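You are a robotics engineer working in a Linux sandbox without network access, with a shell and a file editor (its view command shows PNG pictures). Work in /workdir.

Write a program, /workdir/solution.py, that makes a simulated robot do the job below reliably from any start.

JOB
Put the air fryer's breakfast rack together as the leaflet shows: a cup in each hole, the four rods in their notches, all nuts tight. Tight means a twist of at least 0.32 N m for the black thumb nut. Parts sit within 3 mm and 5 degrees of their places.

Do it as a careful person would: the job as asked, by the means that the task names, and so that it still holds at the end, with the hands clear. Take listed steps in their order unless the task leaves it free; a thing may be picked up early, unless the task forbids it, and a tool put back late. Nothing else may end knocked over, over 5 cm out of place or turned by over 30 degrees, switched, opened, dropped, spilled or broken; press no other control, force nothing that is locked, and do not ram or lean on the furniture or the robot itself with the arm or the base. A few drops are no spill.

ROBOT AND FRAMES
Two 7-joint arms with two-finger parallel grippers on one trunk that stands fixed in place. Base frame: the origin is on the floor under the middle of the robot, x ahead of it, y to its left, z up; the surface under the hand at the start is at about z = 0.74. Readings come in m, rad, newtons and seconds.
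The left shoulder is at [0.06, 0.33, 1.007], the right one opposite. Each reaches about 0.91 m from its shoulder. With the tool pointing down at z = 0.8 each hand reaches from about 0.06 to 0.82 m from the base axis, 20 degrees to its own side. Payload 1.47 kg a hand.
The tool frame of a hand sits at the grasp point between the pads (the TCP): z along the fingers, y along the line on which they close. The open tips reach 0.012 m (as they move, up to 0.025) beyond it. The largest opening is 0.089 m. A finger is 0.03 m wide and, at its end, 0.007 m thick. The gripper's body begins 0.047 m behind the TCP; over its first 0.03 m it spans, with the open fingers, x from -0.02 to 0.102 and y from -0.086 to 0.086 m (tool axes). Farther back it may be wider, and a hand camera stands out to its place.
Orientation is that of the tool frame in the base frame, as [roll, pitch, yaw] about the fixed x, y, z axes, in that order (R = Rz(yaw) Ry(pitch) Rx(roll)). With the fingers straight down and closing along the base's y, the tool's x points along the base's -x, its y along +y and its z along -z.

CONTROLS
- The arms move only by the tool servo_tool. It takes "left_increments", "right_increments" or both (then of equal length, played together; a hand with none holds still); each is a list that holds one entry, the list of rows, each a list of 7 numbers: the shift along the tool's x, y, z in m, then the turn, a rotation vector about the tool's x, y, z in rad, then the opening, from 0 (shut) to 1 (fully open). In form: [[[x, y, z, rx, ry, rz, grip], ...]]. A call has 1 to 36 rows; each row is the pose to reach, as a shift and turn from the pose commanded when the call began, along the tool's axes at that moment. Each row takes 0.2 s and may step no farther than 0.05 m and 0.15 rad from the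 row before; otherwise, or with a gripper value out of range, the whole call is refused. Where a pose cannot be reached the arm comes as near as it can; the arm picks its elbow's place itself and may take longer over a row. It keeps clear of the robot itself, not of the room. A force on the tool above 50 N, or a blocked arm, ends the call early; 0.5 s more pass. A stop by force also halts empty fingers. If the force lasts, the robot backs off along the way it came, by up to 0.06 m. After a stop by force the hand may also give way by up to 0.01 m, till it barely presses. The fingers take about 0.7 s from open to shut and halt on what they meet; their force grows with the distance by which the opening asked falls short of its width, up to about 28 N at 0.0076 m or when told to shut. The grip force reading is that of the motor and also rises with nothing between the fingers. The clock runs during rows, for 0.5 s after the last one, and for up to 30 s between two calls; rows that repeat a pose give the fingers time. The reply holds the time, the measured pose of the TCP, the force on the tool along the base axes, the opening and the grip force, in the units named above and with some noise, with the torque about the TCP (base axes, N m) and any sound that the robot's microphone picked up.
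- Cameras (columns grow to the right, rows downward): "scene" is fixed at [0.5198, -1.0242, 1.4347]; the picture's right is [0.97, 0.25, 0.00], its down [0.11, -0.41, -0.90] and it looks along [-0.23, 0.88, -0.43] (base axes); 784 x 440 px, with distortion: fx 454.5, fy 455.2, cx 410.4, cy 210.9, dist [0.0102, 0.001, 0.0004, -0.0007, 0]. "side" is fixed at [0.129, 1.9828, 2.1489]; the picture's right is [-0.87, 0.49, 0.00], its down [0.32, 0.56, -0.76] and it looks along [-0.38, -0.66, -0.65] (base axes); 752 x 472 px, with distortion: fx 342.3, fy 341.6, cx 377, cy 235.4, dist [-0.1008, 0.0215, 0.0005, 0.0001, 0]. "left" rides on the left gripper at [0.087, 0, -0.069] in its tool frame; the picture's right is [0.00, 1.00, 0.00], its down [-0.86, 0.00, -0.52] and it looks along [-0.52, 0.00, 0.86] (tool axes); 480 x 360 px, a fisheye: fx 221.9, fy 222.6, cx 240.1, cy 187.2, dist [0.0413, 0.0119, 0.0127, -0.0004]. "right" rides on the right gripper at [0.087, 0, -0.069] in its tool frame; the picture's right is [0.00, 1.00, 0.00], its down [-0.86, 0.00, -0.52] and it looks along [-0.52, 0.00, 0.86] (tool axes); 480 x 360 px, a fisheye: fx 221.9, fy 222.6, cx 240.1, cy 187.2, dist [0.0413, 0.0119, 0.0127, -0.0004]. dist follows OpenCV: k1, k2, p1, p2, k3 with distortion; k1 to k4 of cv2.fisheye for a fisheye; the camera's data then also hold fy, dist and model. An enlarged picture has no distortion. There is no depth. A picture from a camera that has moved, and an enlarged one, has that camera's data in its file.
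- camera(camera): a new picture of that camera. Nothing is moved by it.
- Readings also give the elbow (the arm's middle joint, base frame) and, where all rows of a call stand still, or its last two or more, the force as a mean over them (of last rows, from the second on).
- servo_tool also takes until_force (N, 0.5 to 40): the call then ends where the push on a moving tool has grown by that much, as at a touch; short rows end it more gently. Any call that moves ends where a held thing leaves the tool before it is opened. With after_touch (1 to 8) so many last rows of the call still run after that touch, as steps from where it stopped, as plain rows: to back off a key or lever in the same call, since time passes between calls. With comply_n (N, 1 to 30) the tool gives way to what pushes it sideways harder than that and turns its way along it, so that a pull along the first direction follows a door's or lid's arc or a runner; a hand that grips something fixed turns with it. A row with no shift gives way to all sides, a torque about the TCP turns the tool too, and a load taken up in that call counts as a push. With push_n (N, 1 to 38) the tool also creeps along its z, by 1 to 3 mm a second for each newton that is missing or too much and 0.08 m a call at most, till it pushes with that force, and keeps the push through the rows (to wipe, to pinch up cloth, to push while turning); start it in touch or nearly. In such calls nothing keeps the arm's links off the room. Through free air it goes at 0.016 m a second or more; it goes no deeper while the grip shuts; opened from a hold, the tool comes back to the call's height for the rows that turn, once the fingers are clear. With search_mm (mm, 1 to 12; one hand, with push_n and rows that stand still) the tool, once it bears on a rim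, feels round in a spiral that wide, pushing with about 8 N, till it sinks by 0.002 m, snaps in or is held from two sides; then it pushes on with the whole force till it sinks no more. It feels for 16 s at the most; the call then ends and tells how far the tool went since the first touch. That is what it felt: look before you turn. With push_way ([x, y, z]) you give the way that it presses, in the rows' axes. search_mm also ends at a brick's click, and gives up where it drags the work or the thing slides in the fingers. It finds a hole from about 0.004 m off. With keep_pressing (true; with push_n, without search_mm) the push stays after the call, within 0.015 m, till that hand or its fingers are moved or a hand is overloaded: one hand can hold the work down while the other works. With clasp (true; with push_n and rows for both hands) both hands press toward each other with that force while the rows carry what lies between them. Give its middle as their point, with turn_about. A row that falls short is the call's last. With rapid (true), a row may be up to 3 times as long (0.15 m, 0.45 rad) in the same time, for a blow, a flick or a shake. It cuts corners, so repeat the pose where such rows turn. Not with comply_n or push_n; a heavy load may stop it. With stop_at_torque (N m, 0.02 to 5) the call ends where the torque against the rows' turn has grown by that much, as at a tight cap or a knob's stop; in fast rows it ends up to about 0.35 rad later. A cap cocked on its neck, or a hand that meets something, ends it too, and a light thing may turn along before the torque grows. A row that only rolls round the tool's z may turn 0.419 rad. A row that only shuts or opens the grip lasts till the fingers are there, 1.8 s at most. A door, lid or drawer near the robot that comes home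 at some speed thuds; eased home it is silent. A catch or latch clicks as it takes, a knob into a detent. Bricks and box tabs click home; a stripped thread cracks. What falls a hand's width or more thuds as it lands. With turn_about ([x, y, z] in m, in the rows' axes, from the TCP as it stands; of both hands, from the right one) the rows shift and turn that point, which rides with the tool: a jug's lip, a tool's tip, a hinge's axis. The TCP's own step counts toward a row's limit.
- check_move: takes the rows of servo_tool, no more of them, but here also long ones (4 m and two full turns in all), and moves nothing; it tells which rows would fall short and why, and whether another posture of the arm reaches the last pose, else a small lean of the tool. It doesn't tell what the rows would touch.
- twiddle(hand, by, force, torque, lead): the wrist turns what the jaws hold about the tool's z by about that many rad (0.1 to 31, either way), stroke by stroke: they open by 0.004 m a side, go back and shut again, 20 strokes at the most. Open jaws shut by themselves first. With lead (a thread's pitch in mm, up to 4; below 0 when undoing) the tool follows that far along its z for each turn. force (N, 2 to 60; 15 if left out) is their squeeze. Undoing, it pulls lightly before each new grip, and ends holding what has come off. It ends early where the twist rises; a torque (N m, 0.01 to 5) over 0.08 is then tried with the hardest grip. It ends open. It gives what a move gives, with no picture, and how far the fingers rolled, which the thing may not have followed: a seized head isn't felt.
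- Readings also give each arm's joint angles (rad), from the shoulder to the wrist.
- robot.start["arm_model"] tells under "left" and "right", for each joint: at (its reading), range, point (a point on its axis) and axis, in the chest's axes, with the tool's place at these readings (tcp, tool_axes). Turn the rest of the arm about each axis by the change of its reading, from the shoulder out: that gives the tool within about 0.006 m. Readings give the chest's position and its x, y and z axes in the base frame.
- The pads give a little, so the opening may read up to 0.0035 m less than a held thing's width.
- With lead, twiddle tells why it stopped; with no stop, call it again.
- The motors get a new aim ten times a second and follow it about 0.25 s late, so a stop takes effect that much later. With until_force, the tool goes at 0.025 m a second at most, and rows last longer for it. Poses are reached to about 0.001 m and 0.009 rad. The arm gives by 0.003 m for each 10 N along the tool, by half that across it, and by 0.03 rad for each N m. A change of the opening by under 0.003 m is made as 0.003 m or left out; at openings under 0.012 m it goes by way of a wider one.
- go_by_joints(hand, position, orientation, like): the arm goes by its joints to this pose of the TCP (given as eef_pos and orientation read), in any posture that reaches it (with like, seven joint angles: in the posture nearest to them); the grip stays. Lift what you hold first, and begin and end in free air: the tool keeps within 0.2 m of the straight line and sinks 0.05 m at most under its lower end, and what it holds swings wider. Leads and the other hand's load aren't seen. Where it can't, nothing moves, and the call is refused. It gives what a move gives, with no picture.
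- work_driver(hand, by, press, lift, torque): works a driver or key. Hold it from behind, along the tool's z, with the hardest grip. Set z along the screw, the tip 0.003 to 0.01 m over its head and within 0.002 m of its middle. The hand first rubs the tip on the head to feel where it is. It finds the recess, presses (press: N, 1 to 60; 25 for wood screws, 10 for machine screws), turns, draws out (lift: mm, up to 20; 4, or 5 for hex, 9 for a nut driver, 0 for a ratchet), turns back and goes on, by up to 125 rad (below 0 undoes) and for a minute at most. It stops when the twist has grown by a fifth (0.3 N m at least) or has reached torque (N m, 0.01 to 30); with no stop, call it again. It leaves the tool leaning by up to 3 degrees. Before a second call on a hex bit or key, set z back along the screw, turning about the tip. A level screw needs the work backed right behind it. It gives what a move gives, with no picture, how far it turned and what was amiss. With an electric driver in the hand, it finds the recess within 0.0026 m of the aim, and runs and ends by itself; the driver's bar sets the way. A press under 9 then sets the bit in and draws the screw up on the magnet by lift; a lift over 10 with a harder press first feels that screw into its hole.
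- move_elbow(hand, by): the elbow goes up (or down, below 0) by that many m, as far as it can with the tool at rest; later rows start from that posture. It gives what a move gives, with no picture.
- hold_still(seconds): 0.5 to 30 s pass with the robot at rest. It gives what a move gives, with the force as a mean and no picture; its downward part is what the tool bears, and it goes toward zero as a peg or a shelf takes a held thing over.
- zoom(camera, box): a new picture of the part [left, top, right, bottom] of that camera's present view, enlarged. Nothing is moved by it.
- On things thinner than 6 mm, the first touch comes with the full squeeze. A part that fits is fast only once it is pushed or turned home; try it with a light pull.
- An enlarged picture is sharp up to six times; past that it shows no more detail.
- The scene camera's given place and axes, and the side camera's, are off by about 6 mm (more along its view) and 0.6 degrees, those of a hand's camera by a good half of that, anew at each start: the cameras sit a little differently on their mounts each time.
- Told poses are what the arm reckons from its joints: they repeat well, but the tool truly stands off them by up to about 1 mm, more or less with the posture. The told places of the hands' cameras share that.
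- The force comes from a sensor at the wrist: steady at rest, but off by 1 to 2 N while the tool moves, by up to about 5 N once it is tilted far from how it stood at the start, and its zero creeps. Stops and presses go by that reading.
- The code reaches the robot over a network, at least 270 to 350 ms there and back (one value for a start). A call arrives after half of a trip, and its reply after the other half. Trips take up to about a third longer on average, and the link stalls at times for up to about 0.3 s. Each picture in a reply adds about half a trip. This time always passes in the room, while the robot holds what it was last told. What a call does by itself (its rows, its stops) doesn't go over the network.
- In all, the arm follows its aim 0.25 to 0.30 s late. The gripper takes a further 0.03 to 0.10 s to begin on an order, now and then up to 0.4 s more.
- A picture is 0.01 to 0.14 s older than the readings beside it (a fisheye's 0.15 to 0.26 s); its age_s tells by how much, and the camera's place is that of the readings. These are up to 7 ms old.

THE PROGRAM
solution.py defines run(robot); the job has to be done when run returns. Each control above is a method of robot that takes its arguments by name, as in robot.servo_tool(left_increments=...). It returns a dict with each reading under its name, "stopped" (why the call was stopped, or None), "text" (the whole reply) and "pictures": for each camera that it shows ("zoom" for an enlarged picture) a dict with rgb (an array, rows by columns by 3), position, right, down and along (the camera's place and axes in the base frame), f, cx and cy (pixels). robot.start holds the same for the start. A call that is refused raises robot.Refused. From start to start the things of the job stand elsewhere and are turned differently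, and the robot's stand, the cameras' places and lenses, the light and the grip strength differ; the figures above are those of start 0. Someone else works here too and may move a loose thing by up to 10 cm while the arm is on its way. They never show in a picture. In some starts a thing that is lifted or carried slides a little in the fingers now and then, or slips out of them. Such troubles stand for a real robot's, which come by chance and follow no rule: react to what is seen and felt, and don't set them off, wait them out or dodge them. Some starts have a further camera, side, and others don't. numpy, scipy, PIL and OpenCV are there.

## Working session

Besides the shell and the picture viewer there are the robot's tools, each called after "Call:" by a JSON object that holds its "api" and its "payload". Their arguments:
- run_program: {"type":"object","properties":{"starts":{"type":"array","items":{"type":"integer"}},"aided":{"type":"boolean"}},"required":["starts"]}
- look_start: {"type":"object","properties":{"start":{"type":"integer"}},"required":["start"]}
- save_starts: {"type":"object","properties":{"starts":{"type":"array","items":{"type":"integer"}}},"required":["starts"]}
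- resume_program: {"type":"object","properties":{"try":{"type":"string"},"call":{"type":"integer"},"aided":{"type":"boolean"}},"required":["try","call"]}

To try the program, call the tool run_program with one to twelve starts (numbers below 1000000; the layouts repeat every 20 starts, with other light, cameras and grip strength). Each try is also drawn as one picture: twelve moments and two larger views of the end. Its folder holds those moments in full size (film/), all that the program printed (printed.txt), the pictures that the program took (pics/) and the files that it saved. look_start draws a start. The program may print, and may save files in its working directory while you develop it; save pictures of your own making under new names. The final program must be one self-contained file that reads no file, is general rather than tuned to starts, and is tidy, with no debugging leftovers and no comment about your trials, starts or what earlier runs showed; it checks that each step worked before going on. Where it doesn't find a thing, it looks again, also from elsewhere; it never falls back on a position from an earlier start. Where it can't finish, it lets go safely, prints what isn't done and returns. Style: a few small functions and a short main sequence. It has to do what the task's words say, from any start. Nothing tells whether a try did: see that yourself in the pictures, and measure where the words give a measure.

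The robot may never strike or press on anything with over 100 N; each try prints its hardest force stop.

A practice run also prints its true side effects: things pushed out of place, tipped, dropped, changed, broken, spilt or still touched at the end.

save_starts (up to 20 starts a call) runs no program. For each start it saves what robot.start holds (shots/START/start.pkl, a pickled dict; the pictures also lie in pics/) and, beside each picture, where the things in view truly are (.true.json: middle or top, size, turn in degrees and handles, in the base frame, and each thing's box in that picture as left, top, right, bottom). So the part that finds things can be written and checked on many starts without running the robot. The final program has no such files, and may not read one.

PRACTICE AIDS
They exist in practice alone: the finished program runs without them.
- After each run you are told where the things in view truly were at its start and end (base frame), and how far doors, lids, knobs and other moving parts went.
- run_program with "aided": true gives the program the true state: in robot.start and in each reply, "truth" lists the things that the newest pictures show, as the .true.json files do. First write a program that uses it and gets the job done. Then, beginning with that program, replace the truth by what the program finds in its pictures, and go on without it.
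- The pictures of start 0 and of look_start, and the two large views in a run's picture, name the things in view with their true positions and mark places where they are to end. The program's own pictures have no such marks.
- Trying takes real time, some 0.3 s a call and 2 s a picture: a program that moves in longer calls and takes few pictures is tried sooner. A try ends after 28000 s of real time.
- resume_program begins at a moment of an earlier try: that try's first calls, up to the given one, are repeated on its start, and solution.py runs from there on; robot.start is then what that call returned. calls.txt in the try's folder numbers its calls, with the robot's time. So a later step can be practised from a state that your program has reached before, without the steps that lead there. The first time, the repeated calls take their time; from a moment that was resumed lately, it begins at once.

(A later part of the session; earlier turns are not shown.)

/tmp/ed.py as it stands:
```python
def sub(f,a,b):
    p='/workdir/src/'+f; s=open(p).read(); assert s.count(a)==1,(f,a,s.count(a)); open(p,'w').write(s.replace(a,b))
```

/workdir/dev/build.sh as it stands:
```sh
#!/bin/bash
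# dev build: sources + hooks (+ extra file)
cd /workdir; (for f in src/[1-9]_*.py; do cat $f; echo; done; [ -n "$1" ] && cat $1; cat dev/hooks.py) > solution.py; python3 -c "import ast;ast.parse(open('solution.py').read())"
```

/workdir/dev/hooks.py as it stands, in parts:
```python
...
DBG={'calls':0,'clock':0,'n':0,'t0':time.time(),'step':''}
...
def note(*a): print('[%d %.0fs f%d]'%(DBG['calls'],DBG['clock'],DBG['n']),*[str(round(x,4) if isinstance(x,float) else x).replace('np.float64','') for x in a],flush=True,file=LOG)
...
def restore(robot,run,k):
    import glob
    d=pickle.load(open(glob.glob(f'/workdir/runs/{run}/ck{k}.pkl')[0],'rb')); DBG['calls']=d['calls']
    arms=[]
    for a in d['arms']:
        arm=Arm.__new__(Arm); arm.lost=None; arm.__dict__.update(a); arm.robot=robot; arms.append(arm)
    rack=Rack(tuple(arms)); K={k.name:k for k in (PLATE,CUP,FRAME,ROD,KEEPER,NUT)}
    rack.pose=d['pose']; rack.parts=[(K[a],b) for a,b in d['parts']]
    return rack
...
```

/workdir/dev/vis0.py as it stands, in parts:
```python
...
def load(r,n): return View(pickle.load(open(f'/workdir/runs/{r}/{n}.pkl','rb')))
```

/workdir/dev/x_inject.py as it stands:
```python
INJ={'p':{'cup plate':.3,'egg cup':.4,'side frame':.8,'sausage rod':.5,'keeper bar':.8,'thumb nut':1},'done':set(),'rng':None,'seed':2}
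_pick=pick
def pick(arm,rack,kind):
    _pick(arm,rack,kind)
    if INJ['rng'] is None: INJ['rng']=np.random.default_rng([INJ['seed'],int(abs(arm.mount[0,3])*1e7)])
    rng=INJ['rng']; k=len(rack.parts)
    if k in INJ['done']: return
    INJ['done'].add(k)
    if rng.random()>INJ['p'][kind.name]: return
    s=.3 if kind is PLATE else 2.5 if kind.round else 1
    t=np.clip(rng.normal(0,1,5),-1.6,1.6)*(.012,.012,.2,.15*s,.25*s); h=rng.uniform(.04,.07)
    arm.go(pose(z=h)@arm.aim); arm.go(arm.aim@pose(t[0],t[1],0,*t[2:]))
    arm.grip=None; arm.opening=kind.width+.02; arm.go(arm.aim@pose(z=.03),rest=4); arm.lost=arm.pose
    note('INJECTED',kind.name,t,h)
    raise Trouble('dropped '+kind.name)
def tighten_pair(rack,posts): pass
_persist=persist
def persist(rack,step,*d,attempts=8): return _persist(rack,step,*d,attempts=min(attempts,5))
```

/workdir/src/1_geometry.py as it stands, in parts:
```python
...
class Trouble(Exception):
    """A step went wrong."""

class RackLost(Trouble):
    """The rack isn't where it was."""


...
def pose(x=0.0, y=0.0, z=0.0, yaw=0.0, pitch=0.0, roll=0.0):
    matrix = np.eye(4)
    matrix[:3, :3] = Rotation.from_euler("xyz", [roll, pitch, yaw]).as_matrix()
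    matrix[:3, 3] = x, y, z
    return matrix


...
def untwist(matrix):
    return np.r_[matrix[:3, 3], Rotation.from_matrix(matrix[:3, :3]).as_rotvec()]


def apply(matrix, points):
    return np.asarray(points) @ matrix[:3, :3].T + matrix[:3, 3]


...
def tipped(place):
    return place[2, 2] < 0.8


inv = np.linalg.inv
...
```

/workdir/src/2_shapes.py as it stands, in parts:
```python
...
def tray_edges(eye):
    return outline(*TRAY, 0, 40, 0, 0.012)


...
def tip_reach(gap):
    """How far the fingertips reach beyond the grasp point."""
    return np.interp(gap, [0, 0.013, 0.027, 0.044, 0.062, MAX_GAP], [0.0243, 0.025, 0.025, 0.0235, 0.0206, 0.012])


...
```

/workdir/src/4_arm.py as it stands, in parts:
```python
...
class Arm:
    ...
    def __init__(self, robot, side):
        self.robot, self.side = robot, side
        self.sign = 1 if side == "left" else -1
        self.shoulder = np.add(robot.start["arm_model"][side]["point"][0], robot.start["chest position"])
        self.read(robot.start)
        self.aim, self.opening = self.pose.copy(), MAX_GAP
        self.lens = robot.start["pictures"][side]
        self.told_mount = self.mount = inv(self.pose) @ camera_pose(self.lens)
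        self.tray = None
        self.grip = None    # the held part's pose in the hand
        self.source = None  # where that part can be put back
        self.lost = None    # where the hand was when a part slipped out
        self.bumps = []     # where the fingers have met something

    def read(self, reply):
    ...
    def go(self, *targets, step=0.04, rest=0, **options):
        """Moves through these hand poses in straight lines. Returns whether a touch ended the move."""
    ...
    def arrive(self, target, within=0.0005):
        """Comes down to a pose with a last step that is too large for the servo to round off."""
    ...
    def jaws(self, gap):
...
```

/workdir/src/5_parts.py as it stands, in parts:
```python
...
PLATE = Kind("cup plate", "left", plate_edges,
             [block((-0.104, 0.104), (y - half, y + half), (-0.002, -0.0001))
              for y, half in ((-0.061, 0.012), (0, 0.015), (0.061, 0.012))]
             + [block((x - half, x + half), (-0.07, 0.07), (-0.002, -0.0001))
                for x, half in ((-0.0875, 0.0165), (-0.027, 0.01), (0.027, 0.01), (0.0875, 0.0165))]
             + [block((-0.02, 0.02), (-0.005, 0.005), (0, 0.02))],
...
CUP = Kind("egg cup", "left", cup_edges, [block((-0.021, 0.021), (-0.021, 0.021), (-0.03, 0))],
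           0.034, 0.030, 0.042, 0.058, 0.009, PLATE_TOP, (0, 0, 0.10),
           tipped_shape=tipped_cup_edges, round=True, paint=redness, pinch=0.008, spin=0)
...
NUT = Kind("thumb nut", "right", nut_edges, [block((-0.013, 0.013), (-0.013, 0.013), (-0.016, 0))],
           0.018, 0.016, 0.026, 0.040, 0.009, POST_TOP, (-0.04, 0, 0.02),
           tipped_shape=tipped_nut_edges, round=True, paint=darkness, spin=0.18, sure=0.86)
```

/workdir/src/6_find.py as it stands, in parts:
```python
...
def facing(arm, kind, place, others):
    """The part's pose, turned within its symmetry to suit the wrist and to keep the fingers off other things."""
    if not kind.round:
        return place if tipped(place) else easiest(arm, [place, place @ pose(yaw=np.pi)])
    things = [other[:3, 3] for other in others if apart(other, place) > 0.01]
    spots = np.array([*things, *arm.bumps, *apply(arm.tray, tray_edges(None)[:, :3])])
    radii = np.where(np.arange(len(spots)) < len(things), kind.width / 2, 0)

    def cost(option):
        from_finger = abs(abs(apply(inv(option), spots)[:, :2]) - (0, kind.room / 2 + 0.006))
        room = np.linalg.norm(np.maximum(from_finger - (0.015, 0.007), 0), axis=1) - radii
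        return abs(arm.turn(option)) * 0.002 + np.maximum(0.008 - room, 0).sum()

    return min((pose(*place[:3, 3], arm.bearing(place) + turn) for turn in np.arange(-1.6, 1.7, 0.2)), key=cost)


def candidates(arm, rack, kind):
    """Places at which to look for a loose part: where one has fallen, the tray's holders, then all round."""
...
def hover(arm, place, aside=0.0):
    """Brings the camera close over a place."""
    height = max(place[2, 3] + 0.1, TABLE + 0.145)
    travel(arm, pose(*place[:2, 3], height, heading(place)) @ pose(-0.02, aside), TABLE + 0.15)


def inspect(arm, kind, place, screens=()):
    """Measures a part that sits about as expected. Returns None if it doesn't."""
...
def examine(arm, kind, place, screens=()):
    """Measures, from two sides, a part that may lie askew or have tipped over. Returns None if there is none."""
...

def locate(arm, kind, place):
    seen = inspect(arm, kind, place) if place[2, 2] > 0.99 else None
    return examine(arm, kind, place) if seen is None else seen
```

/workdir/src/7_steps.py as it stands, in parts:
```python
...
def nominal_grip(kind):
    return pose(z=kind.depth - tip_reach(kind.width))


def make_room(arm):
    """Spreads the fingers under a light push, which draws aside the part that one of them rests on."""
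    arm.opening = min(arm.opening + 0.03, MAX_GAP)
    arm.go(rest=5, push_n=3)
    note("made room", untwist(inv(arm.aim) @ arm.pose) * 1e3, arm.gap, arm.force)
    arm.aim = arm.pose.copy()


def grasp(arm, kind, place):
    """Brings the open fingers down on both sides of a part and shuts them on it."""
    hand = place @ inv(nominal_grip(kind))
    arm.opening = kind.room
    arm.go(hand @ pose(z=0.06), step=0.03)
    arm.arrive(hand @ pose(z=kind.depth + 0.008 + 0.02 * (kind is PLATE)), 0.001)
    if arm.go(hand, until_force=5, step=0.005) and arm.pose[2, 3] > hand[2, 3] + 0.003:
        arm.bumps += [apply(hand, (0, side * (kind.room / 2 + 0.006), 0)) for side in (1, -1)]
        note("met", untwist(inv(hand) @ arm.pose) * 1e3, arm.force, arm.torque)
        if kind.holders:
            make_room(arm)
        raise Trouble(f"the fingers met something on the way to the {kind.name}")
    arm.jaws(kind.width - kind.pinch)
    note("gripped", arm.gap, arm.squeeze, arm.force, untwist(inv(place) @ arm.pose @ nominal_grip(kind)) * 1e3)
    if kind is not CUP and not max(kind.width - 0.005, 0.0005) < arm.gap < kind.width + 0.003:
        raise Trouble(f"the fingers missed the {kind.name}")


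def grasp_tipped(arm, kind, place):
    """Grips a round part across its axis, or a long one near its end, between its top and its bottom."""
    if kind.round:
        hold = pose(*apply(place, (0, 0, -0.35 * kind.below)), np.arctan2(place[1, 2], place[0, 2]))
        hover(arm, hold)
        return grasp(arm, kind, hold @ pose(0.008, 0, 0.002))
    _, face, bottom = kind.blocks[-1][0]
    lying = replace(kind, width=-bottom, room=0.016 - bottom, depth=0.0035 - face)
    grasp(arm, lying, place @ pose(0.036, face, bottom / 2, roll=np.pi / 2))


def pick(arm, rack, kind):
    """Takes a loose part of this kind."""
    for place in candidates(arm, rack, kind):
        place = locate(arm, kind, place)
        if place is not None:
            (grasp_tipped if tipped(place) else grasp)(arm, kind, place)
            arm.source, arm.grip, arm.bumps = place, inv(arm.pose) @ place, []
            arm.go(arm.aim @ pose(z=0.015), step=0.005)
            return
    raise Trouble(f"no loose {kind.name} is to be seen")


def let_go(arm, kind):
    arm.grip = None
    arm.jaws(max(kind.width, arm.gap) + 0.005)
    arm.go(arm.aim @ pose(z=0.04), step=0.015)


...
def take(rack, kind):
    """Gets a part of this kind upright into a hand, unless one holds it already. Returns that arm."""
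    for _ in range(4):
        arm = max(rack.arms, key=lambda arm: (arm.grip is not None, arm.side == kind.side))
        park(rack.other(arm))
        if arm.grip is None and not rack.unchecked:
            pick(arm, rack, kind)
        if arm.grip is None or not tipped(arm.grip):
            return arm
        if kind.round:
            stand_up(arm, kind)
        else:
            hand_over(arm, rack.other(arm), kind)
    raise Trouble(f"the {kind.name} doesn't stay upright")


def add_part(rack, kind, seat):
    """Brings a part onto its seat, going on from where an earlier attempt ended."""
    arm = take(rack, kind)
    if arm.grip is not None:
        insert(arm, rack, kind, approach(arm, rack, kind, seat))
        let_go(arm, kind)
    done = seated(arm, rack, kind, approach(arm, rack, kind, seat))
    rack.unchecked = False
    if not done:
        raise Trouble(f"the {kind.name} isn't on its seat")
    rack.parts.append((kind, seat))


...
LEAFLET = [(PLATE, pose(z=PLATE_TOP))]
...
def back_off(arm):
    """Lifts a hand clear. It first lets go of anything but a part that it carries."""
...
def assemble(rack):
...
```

```bash
cd /workdir; python3 - <<'E'
exec(open('/tmp/ed.py').read())
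s=open('src/7_steps.py').read()
a=s.index('def make_room'); b=s.index('def let_go')
s=s[:a]+'''def grasp(arm, kind, place):
    """Brings the open fingers down on both sides of a part and shuts them on it."""
    hand = place @ inv(nominal_grip(kind))
    arm.opening = kind.room
    arm.go(hand @ pose(z=0.06), step=0.03)
    arm.arrive(hand @ pose(z=kind.depth + 0.008 + 0.02 * (kind is PLATE)), 0.001)
    arm.spots += [apply(hand, (0, side * (kind.room / 2 + 0.006), 0)) for side in (1, -1)]
    if arm.go(hand, until_force=5, step=0.005) and arm.pose[2, 3] > hand[2, 3] + 0.003:
        note("met", untwist(inv(hand) @ arm.pose) * 1e3, arm.force, arm.torque)
        raise NoGrip(f"the fingers met something on the way to the {kind.name}")
    arm.jaws(kind.width - kind.pinch)
    note("gripped", arm.gap, arm.squeeze, arm.force, untwist(inv(place) @ arm.pose @ nominal_grip(kind)) * 1e3)
    if kind is not CUP and not max(kind.width - 0.005, 0.0005) < arm.gap < kind.width + 0.003:
        raise NoGrip(f"the fingers missed the {kind.name}")


def tipped_hold(kind, place):
    """How and where a tipped part is gripped: a round one across its axis, a long one near its end."""
    if kind.round:
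        middle = pose(*apply(place, (0, 0, -0.35 * kind.below)), np.arctan2(place[1, 2], place[0, 2]), 0.35)
        return kind, middle @ pose(z=0.003 - 0.004 * min(place[2, 2], 0))
    _, face, bottom = kind.blocks[-1][0]
    lying = replace(kind, width=-bottom, room=0.016 - bottom, depth=0.0035 - face)
    return lying, place @ pose(0.036, face, bottom / 2, roll=np.pi / 2)


def jostle(arm, hold):
    """Presses the shut fingertips on a part and slides it to and fro, which pushes its neighbours off."""
    back_off(arm)
    arm.jaws(0)
    hand = hold @ pose(z=tip_reach(0) - 0.003)
    arm.go(hand @ pose(z=0.025))
    if arm.go(hand, until_force=3, step=0.004):
        note("jostle", untwist(inv(hand) @ arm.pose) * 1e3)
        arm.go(*(arm.aim @ pose(x, y) for x, y in ((0, 0.015), (0.008, -0.015), (0.016, 0))), step=0.004, push_n=3)
        note("jostled", untwist(inv(hand) @ arm.pose) * 1e3, arm.force)
        arm.aim = arm.pose.copy()


def pick(arm, rack, kind):
    """Takes a loose part of this kind. A long one that the fingers can't get at is given more room."""
    place = find_part(arm, rack, kind)
    form, hold = tipped_hold(kind, place) if tipped(place) else (kind, place)
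    if tipped(place):
        hover(arm, hold)
    try:
        grasp(arm, form, hold)
    except NoGrip:
        if kind.holders:
            jostle(arm, hold)
        raise
    arm.source, arm.grip = place, inv(arm.pose) @ place
    arm.go(arm.aim @ pose(z=0.015), step=0.005)


'''+s[b:]
open('src/7_steps.py','w').write(s)
sub('7_steps.py','1.25))','0.9))')
sub('7_steps.py','not tipped(arm.grip)','not tipped(arm.source)')
sub('7_steps.py','''    rack.parts.append((kind, seat))''','''    rack.parts.append((kind, seat))
    arm.spots = []''')
sub('4_arm.py','self.bumps = []     # where the fingers have met something','self.spots = []     # where the fingers have come down in attempts on the present part')
sub('1_geometry.py','''class RackLost''','''class NoGrip(Trouble):
    """The fingers didn't get hold of a part."""


class RackLost''')
sub('6_find.py','''    spots = np.array([*things, *arm.bumps, *apply(arm.tray, tray_edges(None)[:, :3])])
''','''    rim = apply(arm.tray, tray_edges(None)[:, :3]) if kind is NUT else []
    spots = np.reshape([*things, *arm.spots, *rim], (-1, 3))
''')
sub('6_find.py','''def locate(arm, kind, place):
    seen = inspect(arm, kind, place) if place[2, 2] > 0.99 else None
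    return examine(arm, kind, place) if seen is None else seen''','''def find_part(arm, rack, kind):
    """The measured pose of a loose part of this kind."""
    for place in candidates(arm, rack, kind):
        seen = inspect(arm, kind, place) if place[2, 2] > 0.99 else None
        if seen is None:
            seen = examine(arm, kind, place)
        if seen is not None:
            return seen
    raise Trouble(f"no loose {kind.name} is to be seen")''')
E
sed -i "s/arm.lost=None; arm.__dict__.update(a)/arm.lost=None; arm.spots=[]; arm.__dict__.update(a)/" dev/hooks.py; cat dev/res.sh; ls runs/037_start2{0,1,3,4,6,7}/ckt* | tr '\n' ' '; python3 -c "
import pickle;d=pickle.load(open('shots/0/start.pkl','rb'));print(d['arm_model']['left']['range'])"
```

```text
#!/bin/bash
# res.sh RUNDIR STEP [extra]: build for a resume; prints the call number
cd /workdir; (echo "def run(robot):"; echo "    rack=restore(robot,'$1','$2')"; echo "    for arm in rack.arms: back_off(arm)"; echo "    assemble(rack)"; [ -n "$3" ] && cat $3) > /tmp/res.py; dev/build.sh /tmp/res.py
python3 -c "
import pickle,glob
f=glob.glob('/workdir/runs/$1/ck$2.pkl')[0]; print(f.split('/')[3],pickle.load(open(f,'rb'))['calls'])"
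runs/037_start20/ckt105.pkl runs/037_start20/ckt151.pkl runs/037_start20/ckt200.pkl runs/037_start20/ckt317.pkl runs/037_start20/ckt364.pkl runs/037_start20/ckt377.pkl runs/037_start20/ckt399.pkl runs/037_start20/ckt484.pkl runs/037_start20/ckt527.pkl runs/037_start20/ckt570.pkl runs/037_start20/ckt613.pkl runs/037_start20/ckt656.pkl runs/037_start21/ckt1014.pkl runs/037_start21/ckt104.pkl runs/037_start21/ckt118.pkl runs/037_start21/ckt130.pkl runs/037_start21/ckt267.pkl runs/037_start21/ckt345.pkl runs/037_start21/ckt424.pkl runs/037_start21/ckt447.pkl runs/037_start21/ckt485.pkl runs/037_start21/ckt507.pkl runs/037_start21/ckt600.pkl runs/037_start21/ckt620.pkl runs/037_start21/ckt746.pkl runs/037_start21/ckt933.pkl runs/037_start21/ckt953.pkl runs/037_start21/ckt973.pkl runs/037_start21/ckt993.pkl runs/037_start23/ckt121.pkl runs/037_start23/ckt197.pkl runs/037_start23/ckt368.pkl runs/037_start23/ckt445.pkl runs/037_start23/ckt489.pkl runs/037_start23/ckt534.pkl runs/037_start23/ckt56.pkl runs/037_start23/ckt579.pkl runs/037_start23/ckt624.pkl runs/037_start24/ckt222.pkl runs/037_start24/ckt244.pkl runs/037_start24/ckt255.pkl runs/037_start24/ckt266.pkl runs/037_start24/ckt277.pkl runs/037_start26/ckt120.pkl runs/037_start26/ckt258.pkl runs/037_start26/ckt288.pkl runs/037_start26/ckt293.pkl runs/037_start26/ckt298.pkl runs/037_start26/ckt303.pkl runs/037_start26/ckt54.pkl runs/037_start27/ckt1030.pkl runs/037_start27/ckt105.pkl runs/037_start27/ckt151.pkl runs/037_start27/ckt228.pkl runs/037_start27/ckt365.pkl runs/037_start27/ckt445.pkl runs/037_start27/ckt522.pkl runs/037_start27/ckt535.pkl runs/037_start27/ckt738.pkl runs/037_start27/ckt811.pkl runs/037_start27/ckt884.pkl runs/037_start27/ckt957.pkl [[-3.05433, 3.05433], [-2.02458, 2.05949], [-3.05433, 3.05433], [-0.05236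, 3.15905], [-3.05433, 3.05433], [-1.65806, 3.10669], [-3.05433, 3.05433]]
```

```bash
cd /workdir; cat > dev/x_multi.py <<'E'
RES=[('037_start20','t484',2),('037_start21','t933',6),('037_start23','t445',2),('037_start24','t244',2),('037_start26','t258',2),('037_start27','t738',7)]
def run(robot):
    def miss(r):
        d=pickle.load(open(f'/workdir/runs/{r[0]}/ck{r[1]}.pkl','rb'))
        return sum(np.linalg.norm(a['pose'][:3,3]-robot.start[a['side']+'_eef_pos']) for a in d['arms'])
    r=min(RES,key=miss); rack=restore(robot,*r[:2]); print(r,miss(r))
    INJ['done']={len(rack.parts)}; INJ['p']={k:v*(k=='thumb nut') for k,v in INJ['p'].items()}
    DBG['calls']=0
    del LEAFLET[len(rack.parts)+r[2]:]
    for arm in rack.arms: back_off(arm)
    assemble(rack)
E
cat dev/x_inject.py dev/x_multi.py | sed 's/min(attempts,5)/min(attempts,6)/' > /tmp/x.py; dev/build.sh /tmp/x.py
```

```text
(no output)
```

Call:
{"api": "resume_program", "payload": {"try": "037_start24", "call": 244}}

```text
start 24: the program ran to its end; ended at 589 s after 115 calls; force stops 0; side effects: none; picture: runs/038_start24/film.png
truly, at the start (base frame, m): rack base middle [0.443, 0.088, 0.79], turned -154.0 degrees; cup plate middle [0.5, 0.365, 0.766], turned -90.0 degrees; egg cup middle [0.375, 0.441, 0.759], turned -90.0 degrees; egg cup middle [0.375, 0.365, 0.759], turned -90.0 degrees; egg cup middle [0.375, 0.289, 0.759], turned -90.0 degrees; egg cup middle [0.301, 0.441, 0.759], turned -90.0 degrees; egg cup middle [0.301, 0.365, 0.759], turned -90.0 degrees; egg cup middle [0.301, 0.289, 0.759], turned -90.0 degrees; side frame middle [0.563, -0.16, 0.775], turned -90.0 degrees; keeper bar middle [0.481, -0.16, 0.756], turned -90.0 degrees; side frame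 middle [0.523, -0.16, 0.775], turned -90.0 degrees; keeper bar middle [0.443, -0.16, 0.756], turned -90.0 degrees; sausage rod middle [0.403, -0.205, 0.758], turned 0.0 degrees; sausage rod middle [0.365, -0.205, 0.758], turned 0.0 degrees; sausage rod middle [0.327, -0.205, 0.758], turned 0.0 degrees; sausage rod middle [0.289, -0.205, 0.758], turned 0.0 degrees
truly, at the end (base frame, m): rack base middle [0.364, 0.041, 0.79], turned -180.0 degrees; cup plate middle [0.363, 0.04, 0.769], turned -180.0 degrees; egg cup middle [0.363, 0.073, 0.759], turned 161.0 degrees; egg cup middle [0.363, 0.007, 0.759], turned 173.0 degrees; egg cup middle [0.416, 0.008, 0.759], turned 98.0 degrees; egg cup middle [0.417, 0.072, 0.759], turned 66.0 degrees; egg cup middle [0.311, 0.008, 0.759], turned 15.0 degrees; egg cup middle [0.31, 0.072, 0.759], turned -34.0 degrees; side frame middle [0.563, -0.16, 0.775], turned -90.0 degrees; keeper bar middle [0.481, -0.16, 0.756], turned -90.0 degrees; side frame middle [0.523, -0.16, 0.775], turned -90.0 degrees; keeper bar middle [0.443, -0.16, 0.756], turned -90.0 degrees; sausage rod middle [0.403, -0.205, 0.758], turned 0.0 degrees; sausage rod middle [0.365, -0.205, 0.758], turned 0.0 degrees; sausage rod middle [0.327, -0.205, 0.758], turned 0.0 degrees; sausage rod middle [0.289, -0.205, 0.758], turned 0.0 degrees
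('037_start24', 't244', 2) 0.0011933355301524504
step 5 call 11 Attempt 1: the fingers met something on the way to the egg cup
step 5 call 22 Attempt 2: the fingers met something on the way to the egg cup
real 303
```

Call:
{"api": "resume_program", "payload": {"try": "037_start26", "call": 258}}

```text
start 26: the program ran to its end; ended at 638 s after 124 calls; force stops 0; side effects: none; picture: runs/039_start26/film.png
truly, at the start (base frame, m): rack base middle [0.546, 0.166, 0.79], turned -101.0 degrees; cup plate middle [0.55, 0.465, 0.766], turned -90.0 degrees; egg cup middle [0.425, 0.541, 0.759], turned -90.0 degrees; egg cup middle [0.425, 0.465, 0.759], turned -90.0 degrees; egg cup middle [0.425, 0.389, 0.759], turned -90.0 degrees; egg cup middle [0.351, 0.541, 0.759], turned -90.0 degrees; egg cup middle [0.351, 0.465, 0.759], turned -90.0 degrees; egg cup middle [0.351, 0.389, 0.759], turned -90.0 degrees; side frame middle [0.613, -0.06, 0.775], turned -90.0 degrees; keeper bar middle [0.531, -0.06, 0.756], turned -90.0 degrees; side frame middle [0.573, -0.06, 0.775], turned -90.0 degrees; keeper bar middle [0.493, -0.06, 0.756], turned -90.0 degrees; sausage rod middle [0.452, -0.105, 0.758], turned 0.0 degrees; sausage rod middle [0.414, -0.105, 0.758], turned 0.0 degrees; sausage rod middle [0.376, -0.105, 0.758], turned 0.0 degrees; sausage rod middle [0.338, -0.105, 0.758], turned 0.0 degrees
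truly, at the end (base frame, m): rack base middle [0.414, 0.14, 0.79], turned 180.0 degrees; cup plate middle [0.413, 0.139, 0.769], turned 0.0 degrees; egg cup middle [0.467, 0.171, 0.759], turned 171.0 degrees; egg cup middle [0.413, 0.172, 0.759], turned 163.0 degrees; egg cup middle [0.36, 0.107, 0.759], turned -100.0 degrees; egg cup middle [0.414, 0.108, 0.759], turned 160.0 degrees; egg cup middle [0.36, 0.172, 0.759], turned -114.0 degrees; egg cup middle [0.467, 0.108, 0.759], turned 173.0 degrees; side frame middle [0.613, -0.06, 0.775], turned -90.0 degrees; keeper bar middle [0.531, -0.06, 0.756], turned -90.0 degrees; side frame middle [0.573, -0.06, 0.775], turned -90.0 degrees; keeper bar middle [0.493, -0.06, 0.756], turned -90.0 degrees; sausage rod middle [0.452, -0.105, 0.758], turned 0.0 degrees; sausage rod middle [0.414, -0.105, 0.758], turned 0.0 degrees; sausage rod middle [0.376, -0.105, 0.758], turned 0.0 degrees; sausage rod middle [0.338, -0.105, 0.758], turned 0.0 degrees
('037_start26', 't258', 2) 0.0005019764837836839
real 358
```

Call:
{"api": "resume_program", "payload": {"try": "037_start20", "call": 484}}

```text
start 20: the program ran to its end; ended at 1165 s after 306 calls; force stops 0; side effects: fr frame1 is still touched; picture: runs/040_start20/film.png
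truly, at the start (base frame, m): rack base middle [0.475, 0.138, 0.79], turned 177.0 degrees; cup plate middle [0.55, 0.415, 0.766], turned -90.0 degrees; egg cup middle [0.433, 0.519, 0.759], turned -143.0 degrees; egg cup middle [0.425, 0.415, 0.759], turned -90.0 degrees; egg cup middle [0.425, 0.339, 0.759], turned -90.0 degrees; egg cup middle [0.351, 0.491, 0.759], turned -90.0 degrees; egg cup middle [0.351, 0.415, 0.759], turned -90.0 degrees; egg cup middle [0.351, 0.339, 0.759], turned -90.0 degrees; side frame middle [0.613, -0.11, 0.775], turned -90.0 degrees; keeper bar middle [0.531, -0.11, 0.756], turned -90.0 degrees; side frame middle [0.573, -0.11, 0.775], turned -90.0 degrees; keeper bar middle [0.493, -0.11, 0.756], turned -90.0 degrees; sausage rod middle [0.453, -0.155, 0.758], turned 0.0 degrees; sausage rod middle [0.415, -0.155, 0.758], turned 0.0 degrees; sausage rod middle [0.377, -0.155, 0.758], turned 0.0 degrees; sausage rod middle [0.339, -0.155, 0.758], turned 0.0 degrees
truly, at the end (base frame, m): rack base middle [0.41, 0.1, 0.79], turned -176.0 degrees; cup plate middle [0.41, 0.099, 0.769], turned -176.0 degrees; egg cup middle [0.408, 0.129, 0.759], turned 79.0 degrees; egg cup middle [0.465, 0.07, 0.759], turned 78.0 degrees; egg cup middle [0.46, 0.134, 0.759], turned 165.0 degrees; egg cup middle [0.412, 0.065, 0.759], turned 76.0 degrees; egg cup middle [0.354, 0.127, 0.759], turned -104.0 degrees; egg cup middle [0.36, 0.063, 0.759], turned -85.0 degrees; side frame middle [0.502, 0.106, 0.792], turned -86.0 degrees; keeper bar middle [0.529, -0.052, 0.756], turned -98.0 degrees; side frame middle [0.579, -0.058, 0.752], turned -95.0 degrees; keeper bar middle [0.498, -0.06, 0.756], turned -86.0 degrees; sausage rod middle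 [0.465, -0.109, 0.758], turned 8.0 degrees; sausage rod middle [0.428, -0.114, 0.758], turned 8.0 degrees; sausage rod middle [0.39, -0.119, 0.758], turned 8.0 degrees; sausage rod middle [0.352, -0.124, 0.758], turned 8.0 degrees
('037_start20', 't484', 2) 0.0008741657386773904
step 8 call 51 Attempt 1: the fingers met something on the way to the side frame
step 8 call 102 Attempt 2: the fingers met something on the way to the side frame
step 8 call 153 Attempt 3: the fingers met something on the way to the side frame
step 8 call 204 Attempt 4: the fingers met something on the way to the side frame
step 8 call 255 Attempt 5: the fingers met something on the way to the side frame
step 8 call 306 Attempt 6: the fingers met something on the way to the side frame
TROUBLE 8 it has failed too often
real 619
```

```bash
cd /workdir; grep -E "jostle|met|examined.* 0\.[6-9]" runs/040_start20/log.txt | cut -c1-190 | head -14; grep -E "met|stood|gripped|examined|seen at" runs/038_start24/log.txt runs/039_start26/log.txt | cut -c18-190
```

```text
[39 785s f23] side frame examined [ 542.6  -120.29  756.81] [-90.1   5.6  87.1] 0.91
[45 795s f23] met [-0.23  0.26  9.79  4.73 -0.3   1.02] [-0.8 -0.3 -0.5] [ 0.01 -0.13  0.02]
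[50 806s f23] jostle [ 0.09 -1.04  2.33 -0.46 -0.31  1.02]
[51 810s f23] jostled [15.1  -2.2   2.8  -8.97 -0.28 -3.95] [ 0.9 -2.9  3.2]
[51 810s f23] TROUBLE the fingers met something on the way to the side frame
[90 855s f46] side frame examined [ 542.44 -104.93  752.52] [-90.4   1.7  77.8] 0.92
[96 865s f46] met [-0.07 -1.33 10.08  0.81 -3.67 -4.07] [-0.7 -0.6  0.4] [ 0.07 -0.08  0.  ]
[101 876s f46] jostle [0.01 0.95 2.13 0.58 0.28 3.96]
[102 880s f46] jostled [15.07 -0.09  2.56 -1.33  5.3   1.  ] [ 1.1 -2.7  3.4]
[102 880s f46] TROUBLE the fingers met something on the way to the side frame
[141 925s f68] side frame examined [542.44 -93.36 753.03] [-90.3   1.5  79.4] 0.9
[147 936s f68] met [ 0.44 -0.77  9.71  3.02 -4.01  3.78] [-0.4 -0.2  0.5] [ 0.08 -0.11  0.  ]
[152 946s f68] jostle [-0.41  0.18  1.62 -0.8   5.02 -3.18]
[153 951s f68] jostled [16.06 -0.29  1.75 -3.8   5.03 -3.17] [ 0.6 -1.8  3.4]
log.txt:[8 415s f3] egg cup seen at [301.1  287.63 773.97] -10.1 0.97
log.txt:[11 420s f3] met [ 0.38  0.14 16.66 -0.4  -3.    1.9 ] [-0.3  0.1  0.3] [ 0.02 -0.05 -0.02]
log.txt:[11 420s f3] TROUBLE the fingers met something on the way to the egg cup
log.txt:[19 433s f6] egg cup seen at [301.05 287.47 773.48] 35.7 0.94
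log.txt:[22 438s f6] met [ 0.03 -0.72 16.64  3.59  0.    1.86] [-0.7  0.5  0.4] [-0.04 -0.1  -0.01]
log.txt:[22 438s f6] TROUBLE the fingers met something on the way to the egg cup
log.txt:[30 450s f9] egg cup seen at [300.89 287.83 774.  ] -55.9 0.98
log.txt:[35 459s f9] gripped 0.0358 4.5 [-0.6 -0.2  1.5] [-0.28  0.33  0.42 -1.6  -3.   -2.64]
log.txt:[60 491s f15] egg cup seen at [290.78 333.69 776.04] 1.8 0.39
log.txt:[68 500s f65] egg cup examined [285.68 318.7  765.99] [  -5.8   79.5 -113.6] 0.78
log.txt:[76 529s f65] gripped 0.0358 5.8 [-0.2  0.1  0.3] [-0.19  0.28  0.24 -0.81 -3.   -2.15]
log.txt:[81 540s f65] stood 39.2 [-0.2  0.4  0.4]
log.txt:[90 554s f67] egg cup seen at [503.64 362.36 773.45] 4.2 0.98
log.txt:[95 562s f67] gripped 0.0365 6.2 [-0.8  0.   2.3] [ 0.43 -0.02  0.98 -1.59  2.    1.32]
log.txt:[8 429s f3] egg cup seen at [372.28 386.02 770.36] 10.6 0.35
log.txt:[16 437s f53] egg cup examined [374.83 372.68 765.69] [  9.4  79.6 -56.9] 0.94
log.txt:[24 466s f53] gripped 0.0359 5.2 [0.  0.2 0.1] [-0.09  0.13 -0.08 -1.51 -3.   -0.22]
log.txt:[30 479s f53] stood 37.6 [0.1 0.  0.1]
log.txt:[39 492s f56] egg cup seen at [555.76 468.38 773.83] 15.7 0.94
log.txt:[44 501s f56] gripped 0.0359 5.4 [-0.1  0.   2.4] [0.34 0.39 1.1  3.59 0.   1.53]
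log.txt:[70 541s f62] egg cup seen at [451.57 523.56 771.84] 26.3 0.33
log.txt:[78 549s f112] egg cup examined [458.98 512.44 766.48] [  4.8  79.3 -37.5] 0.84
log.txt:[86 578s f112] gripped 0.0365 5.6 [-0.1 -0.2  0.9] [ 0.22 -0.21  0.03 -6.4  -2.01  2.21]
log.txt:[92 590s f112] stood 38.6 [ 0.  -0.3  0.7]
log.txt:[101 603s f114] egg cup seen at [556.18 469.34 774.15] 15.7 0.97
log.txt:[106 612s f114] gripped 0.0365 5.6 [0.6 0.1 1.9] [ 0.46 -0.17  0.98  0.41  2.   -2.86]
```

```bash
cd /workdir; python3 - <<'E'
exec(open('/tmp/ed.py').read())
s=open('src/7_steps.py').read()
a=s.index('def jostle'); b=s.index('def let_go')
s=s[:a]+'''def pick(arm, rack, kind):
    """Takes a loose part of this kind. After a miss, a long one is tried at other spots with less room."""
    form, misses = kind, len(arm.misses)
    place = hold = find_part(arm, rack, kind)
    if tipped(place):
        form, hold = tipped_hold(kind, place)
        hover(arm, hold)
    if misses and kind.holders:
        form = replace(form, room=form.width + 0.007)
        hold = hold @ pose(0 if tipped(place) else (0, 0.03, -0.03)[misses % 3])
    arm.misses.append(apply(hold, [(0, side * (form.room / 2 + 0.006), 0) for side in (1, -1)]))
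    grasp(arm, form, hold)
    arm.source, arm.grip, arm.misses = place, inv(arm.pose) @ place, []
    arm.go(arm.aim @ pose(z=0.015), step=0.005)


'''+s[b:]
s=s.replace('raise NoGrip','raise Trouble')
open('src/7_steps.py','w').write(s)
sub('7_steps.py','''    arm.spots += [apply(hand, (0, side * (kind.room / 2 + 0.006), 0)) for side in (1, -1)]
''','')
sub('7_steps.py','''
    arm.spots = []''','')
sub('4_arm.py','self.spots = []     # where the fingers have come down in attempts on the present part','self.misses = []    # where the two fingers came down in each grasp that failed since the last good one')
sub('1_geometry.py','''class NoGrip(Trouble):
    """The fingers didn't get hold of a part."""


''','')
sub('6_find.py','''    rim = apply(arm.tray, tray_edges(None)[:, :3]) if kind is NUT else []
    spots = np.reshape([*things, *arm.spots, *rim], (-1, 3))
''','''    rim = [apply(arm.tray, tray_edges(None)[:, :3])] if kind is NUT else []
    spots = np.vstack([np.empty((0, 3)), *things, *arm.misses, *rim])
''')
E
sed -i "s/arm.spots=\[\]/arm.misses=[]/" dev/hooks.py; dev/build.sh /tmp/x.py
```

```text
(no output)
```

Call:
{"api": "resume_program", "payload": {"try": "037_start21", "call": 933}}

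```text
start 21: the program ran to its end; ended at 1903 s after 385 calls; force stops 0; side effects: fr tray r tipped; fr nut0 on the floor; fr tray r is still touched; picture: runs/041_start21/film.png
truly, at the start (base frame, m): rack base middle [0.551, 0.073, 0.79], turned 106.0 degrees; cup plate middle [0.615, 0.369, 0.766], turned -90.0 degrees; egg cup middle [0.49, 0.445, 0.759], turned -90.0 degrees; egg cup middle [0.49, 0.369, 0.759], turned -90.0 degrees; egg cup middle [0.49, 0.293, 0.759], turned -90.0 degrees; egg cup middle [0.416, 0.445, 0.759], turned -90.0 degrees; egg cup middle [0.416, 0.369, 0.759], turned -90.0 degrees; egg cup middle [0.416, 0.293, 0.759], turned -90.0 degrees; side frame middle [0.663, -0.16, 0.775], turned -90.0 degrees; keeper bar middle [0.581, -0.16, 0.756], turned -90.0 degrees; side frame middle [0.623, -0.16, 0.775], turned -90.0 degrees; keeper bar middle [0.543, -0.16, 0.756], turned -90.0 degrees; sausage rod middle [0.503, -0.205, 0.758], turned 0.0 degrees; sausage rod middle [0.465, -0.205, 0.758], turned 0.0 degrees; sausage rod middle [0.427, -0.205, 0.758], turned 0.0 degrees; sausage rod middle [0.389, -0.205, 0.758], turned 0.0 degrees
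truly, at the end (base frame, m): rack base middle [0.467, 0.041, 0.79], turned -179.0 degrees; cup plate middle [0.467, 0.04, 0.769], turned -180.0 degrees; egg cup middle [0.467, 0.072, 0.759], turned 127.0 degrees; egg cup middle [0.52, 0.073, 0.759], turned 86.0 degrees; egg cup middle [0.521, 0.009, 0.759], turned 95.0 degrees; egg cup middle [0.468, 0.007, 0.759], turned 173.0 degrees; egg cup middle [0.414, 0.072, 0.759], turned -168.0 degrees; egg cup middle [0.412, 0.009, 0.759], turned -169.0 degrees; side frame middle [0.56, 0.042, 0.792], turned -90.0 degrees; keeper bar middle [0.536, 0.048, 0.815], turned -113.0 degrees; side frame middle [0.77, -0.119, 0.746], turned 8.0 degrees; keeper bar middle [0.375, 0.039, 0.79], turned 91.0 degrees; sausage rod middle [0.46, 0.001, 0.78], turned -92.0 degrees; sausage rod middle [0.459, 0.079, 0.78], turned 82.0 degrees; sausage rod middle [0.457, 0.067, 0.783], turned 84.0 degrees; sausage rod middle [0.459, 0.053, 0.78], turned -92.0 degrees
('037_start21', 't933', 6) 0.1743248897976321
step 14 call 155 Attempt 1: the keeper bar isn't on its seat
step 14 call 207 Attempt 2: the fingers met something on the way to the keeper bar
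step 14 call 257 Attempt 3: the fingers met something on the way to the keeper bar
step 14 call 312 Attempt 4: stopped (right hand): the held thing left the tool; the commanded pose is now the measured one
step 14 call 359 Attempt 5: stopped in row 10 (right hand): the held thing left the tool; the commanded pose is now the measured one
step 14 call 385 Attempt 6: stopped (right hand): the held thing left the tool; the commanded pose is now the measured one
TROUBLE 14 it has failed too often
real 988
```

Call:
{"api": "resume_program", "payload": {"try": "037_start27", "call": 738}}

```text
start 27: the program ran to its end; ended at 2099 s after 810 calls; force stops 0; side effects: none; picture: runs/042_start27/film.png
truly, at the start (base frame, m): rack base middle [0.507, 0.011, 0.79], turned 18.0 degrees; cup plate middle [0.547, 0.31, 0.766], turned -93.0 degrees; egg cup middle [0.426, 0.392, 0.759], turned -93.0 degrees; egg cup middle [0.422, 0.316, 0.759], turned -93.0 degrees; egg cup middle [0.418, 0.241, 0.759], turned -93.0 degrees; egg cup middle [0.352, 0.396, 0.759], turned -93.0 degrees; egg cup middle [0.348, 0.32, 0.759], turned -93.0 degrees; egg cup middle [0.344, 0.244, 0.759], turned -93.0 degrees; side frame middle [0.613, -0.21, 0.775], turned -90.0 degrees; keeper bar middle [0.531, -0.21, 0.756], turned -90.0 degrees; side frame middle [0.573, -0.21, 0.775], turned -90.0 degrees; keeper bar middle [0.493, -0.21, 0.756], turned -90.0 degrees; sausage rod middle [0.453, -0.255, 0.758], turned 0.0 degrees; sausage rod middle [0.415, -0.255, 0.758], turned 0.0 degrees; sausage rod middle [0.377, -0.255, 0.758], turned 0.0 degrees; sausage rod middle [0.339, -0.255, 0.758], turned 0.0 degrees
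truly, at the end (base frame, m): rack base middle [0.414, -0.01, 0.79], turned 0.0 degrees; cup plate middle [0.414, -0.01, 0.769], turned 180.0 degrees; egg cup middle [0.361, 0.023, 0.759], turned -105.0 degrees; egg cup middle [0.414, 0.021, 0.759], turned -122.0 degrees; egg cup middle [0.414, -0.043, 0.759], turned 97.0 degrees; egg cup middle [0.361, -0.042, 0.759], turned -108.0 degrees; egg cup middle [0.466, -0.042, 0.759], turned 89.0 degrees; egg cup middle [0.467, 0.022, 0.759], turned 121.0 degrees; side frame middle [0.507, -0.009, 0.792], turned -90.0 degrees; keeper bar middle [0.531, -0.208, 0.756], turned -90.0 degrees; side frame middle [0.54, -0.229, 0.764], turned -71.0 degrees; keeper bar middle [0.493, -0.209, 0.756], turned -90.0 degrees; sausage rod middle [0.413, 0.025, 0.795], turned -101.0 degrees; sausage rod middle [0.406, -0.057, 0.78], turned 92.0 degrees; sausage rod middle [0.401, 0.032, 0.78], turned 83.0 degrees; sausage rod middle [0.406, 0.004, 0.78], turned -86.0 degrees
('037_start27', 't738', 7) 0.01772213436293594
step 12 call 72 Attempt 1: the fingers met something on the way to the sausage rod
step 12 call 170 Attempt 2: the sausage rod isn't on its seat
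step 12 call 315 Attempt 3: no loose sausage rod is to be seen
step 12 call 475 Attempt 4: no loose sausage rod is to be seen
step 12 call 635 Attempt 5: no loose sausage rod is to be seen
step 12 call 810 Attempt 6: no loose sausage rod is to be seen
TROUBLE 12 it has failed too often
real 1121
```

```bash
cd /workdir; awk -F'[][ ]' '$2<=160' runs/041_start21/log.txt | grep -v "cand\|jaws" | cut -c1-170 | head -60; echo; awk -F'[][ ]' '$2>=60 && $2<=172' runs/042_start27/log.txt | grep -v "cand\|jaws\| 0\.[0-4][0-9]*$" | cut -c1-170
```

```text
[2 1397s f0] === step 13 real 632
[6 1400s f1] keeper bar seen at [ 537.85 -159.86  759.48] 90.5 0.41
[16 1409s f3] keeper bar examined [ 535.5  -159.61  750.  ] [31.4 -0.3 90.4] 0.55
[21 1415s f4] keeper bar seen at [ 585.02 -158.83  758.96] 87.7 0.33
[31 1425s f6] keeper bar examined [ 590.89 -158.78  759.52] [-1.8 -0.1 93.1] 0.94
[36 1435s f6] gripped 0.016 20.9 [-0.4  0.8  0.5] [ 0.25  0.23 -0.01  1.68 -0.73  0.82]
[42 1441s f7] grip [-0.42 -0.37 -0.34  4.69  0.14  2.17] 0.98 0.016
[45 1441s f8] rack [ 0.15 -0.18 -0.38  0.    0.   -0.3 ] 0.81
[49 1450s f8] over [-0.07  0.36  0.16 -0.9   0.14  0.94] [-0.3  1.  -0.1]
[50 1453s f8] down 5 -0.643 [-0.3  1.2  0.8] [-0.14 -0.05 -0.02]
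[58 1460s f9] keeper bar seated [ 0.89 -0.34 -0.33 -0.09 -1.43  0.85] 0.91
[58 1460s f9] === step 14 real 678
[62 1464s f10] keeper bar seen at [ 579.03 -163.12  760.45] 90.3 0.09
[72 1475s f12] keeper bar examined [ 584.47 -168.07  766.27] [ 0.6  3.3 96.1] 0.11
[77 1480s f13] keeper bar seen at [ 538.09 -161.    762.65] 90.5 0.43
[87 1490s f15] keeper bar examined [ 536.28 -159.75  755.24] [-9.3 -0.2 90.4] 0.52
[100 1510s f28] keeper bar examined [ 537.87 -159.64  752.55] [-89.9  -0.2 -89.6] 0.95
[108 1524s f28] gripped 0.008 28.3 [-0.6  0.7  6.3] [0.27 1.49 3.02 5.24 2.93 3.58]
[113 1536s f28] offered [-0.04 -0.49 -0.16 -0.43 -3.42  1.07] 0.008
[121 1544s f30] keeper bar examined [440.88 -57.54 980.5 ] [  -4.1    0.3 -179.6] 0.87
[126 1554s f30] gripped 0.0164 22.7 [ 0.6 -2.6  0.2] [-0.2   0.86  0.06  4.65 -0.87 -1.11]
[135 1566s f31] grip [-11.19   0.15  -0.16  -0.22  14.22   3.58] 0.89 0.0164
[138 1566s f32] rack [ 0.36  2.67 -0.24 -0.    0.    2.7 ] 0.81
[142 1576s f32] over [ 0.08  0.22 -0.42 -5.8  -3.79  2.24] [-0.1 -0.7  0.5]
[143 1578s f32] down 5 1.58 [ 0.1 -0.5  0.6] [0.06 0.   0.  ]
[151 1586s f34] keeper bar seated [-0.   -1.08  0.43 -0.59 -9.85  6.61] 0.55
[155 1590s f36] keeper bar seated [ 0.35  6.73 -1.33  0.61 -1.34  3.01] 0.42
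[155 1590s f36] TROUBLE the keeper bar isn't on its seat
[155 1590s f36] === step t155 real 766

[69 1220s f16] sausage rod seen at [ 460.68 -241.91  751.35] 98.2 0.83
[72 1226s f16] met [0.02 0.04 4.81 1.61 4.   3.21] [-0.1  0.3  0.2] [-0.09  0.05 -0.01]
[72 1226s f16] TROUBLE the fingers met something on the way to the sausage rod
[72 1226s f16] === step t72 real 603
[141 1307s f31] sausage rod seen at [ 460.92 -241.84  751.23] 98.2 0.82
[146 1318s f31] gripped 0.0115 20.5 [-0.1  0.3 -0.9] [-0.03 -0.12 -0.18 -1.55 -4.06  4.22]
[153 1326s f33] rack [-0.06 -0.22 -0.31  0.   -0.    0.98] 0.9
[157 1335s f33] over [-0.44 -0.3   0.19  0.06 -2.05 -5.6 ] [ 0.3  0.4 -0.8]
[158 1337s f33] down 5 -2.6938 [0.4 0.4 0.9] [-0.06 -0.08  0.01]
[166 1344s f35] sausage rod seated [-2.99 -5.28  0.24  0.   -2.32 67.66] 0.58
[170 1349s f37] sausage rod seated [-3.21 -1.68  1.4  -0.01 -0.17 28.94] 0.62
[170 1349s f37] TROUBLE the sausage rod isn't on its seat
[170 1349s f37] === step t170 real 679
```

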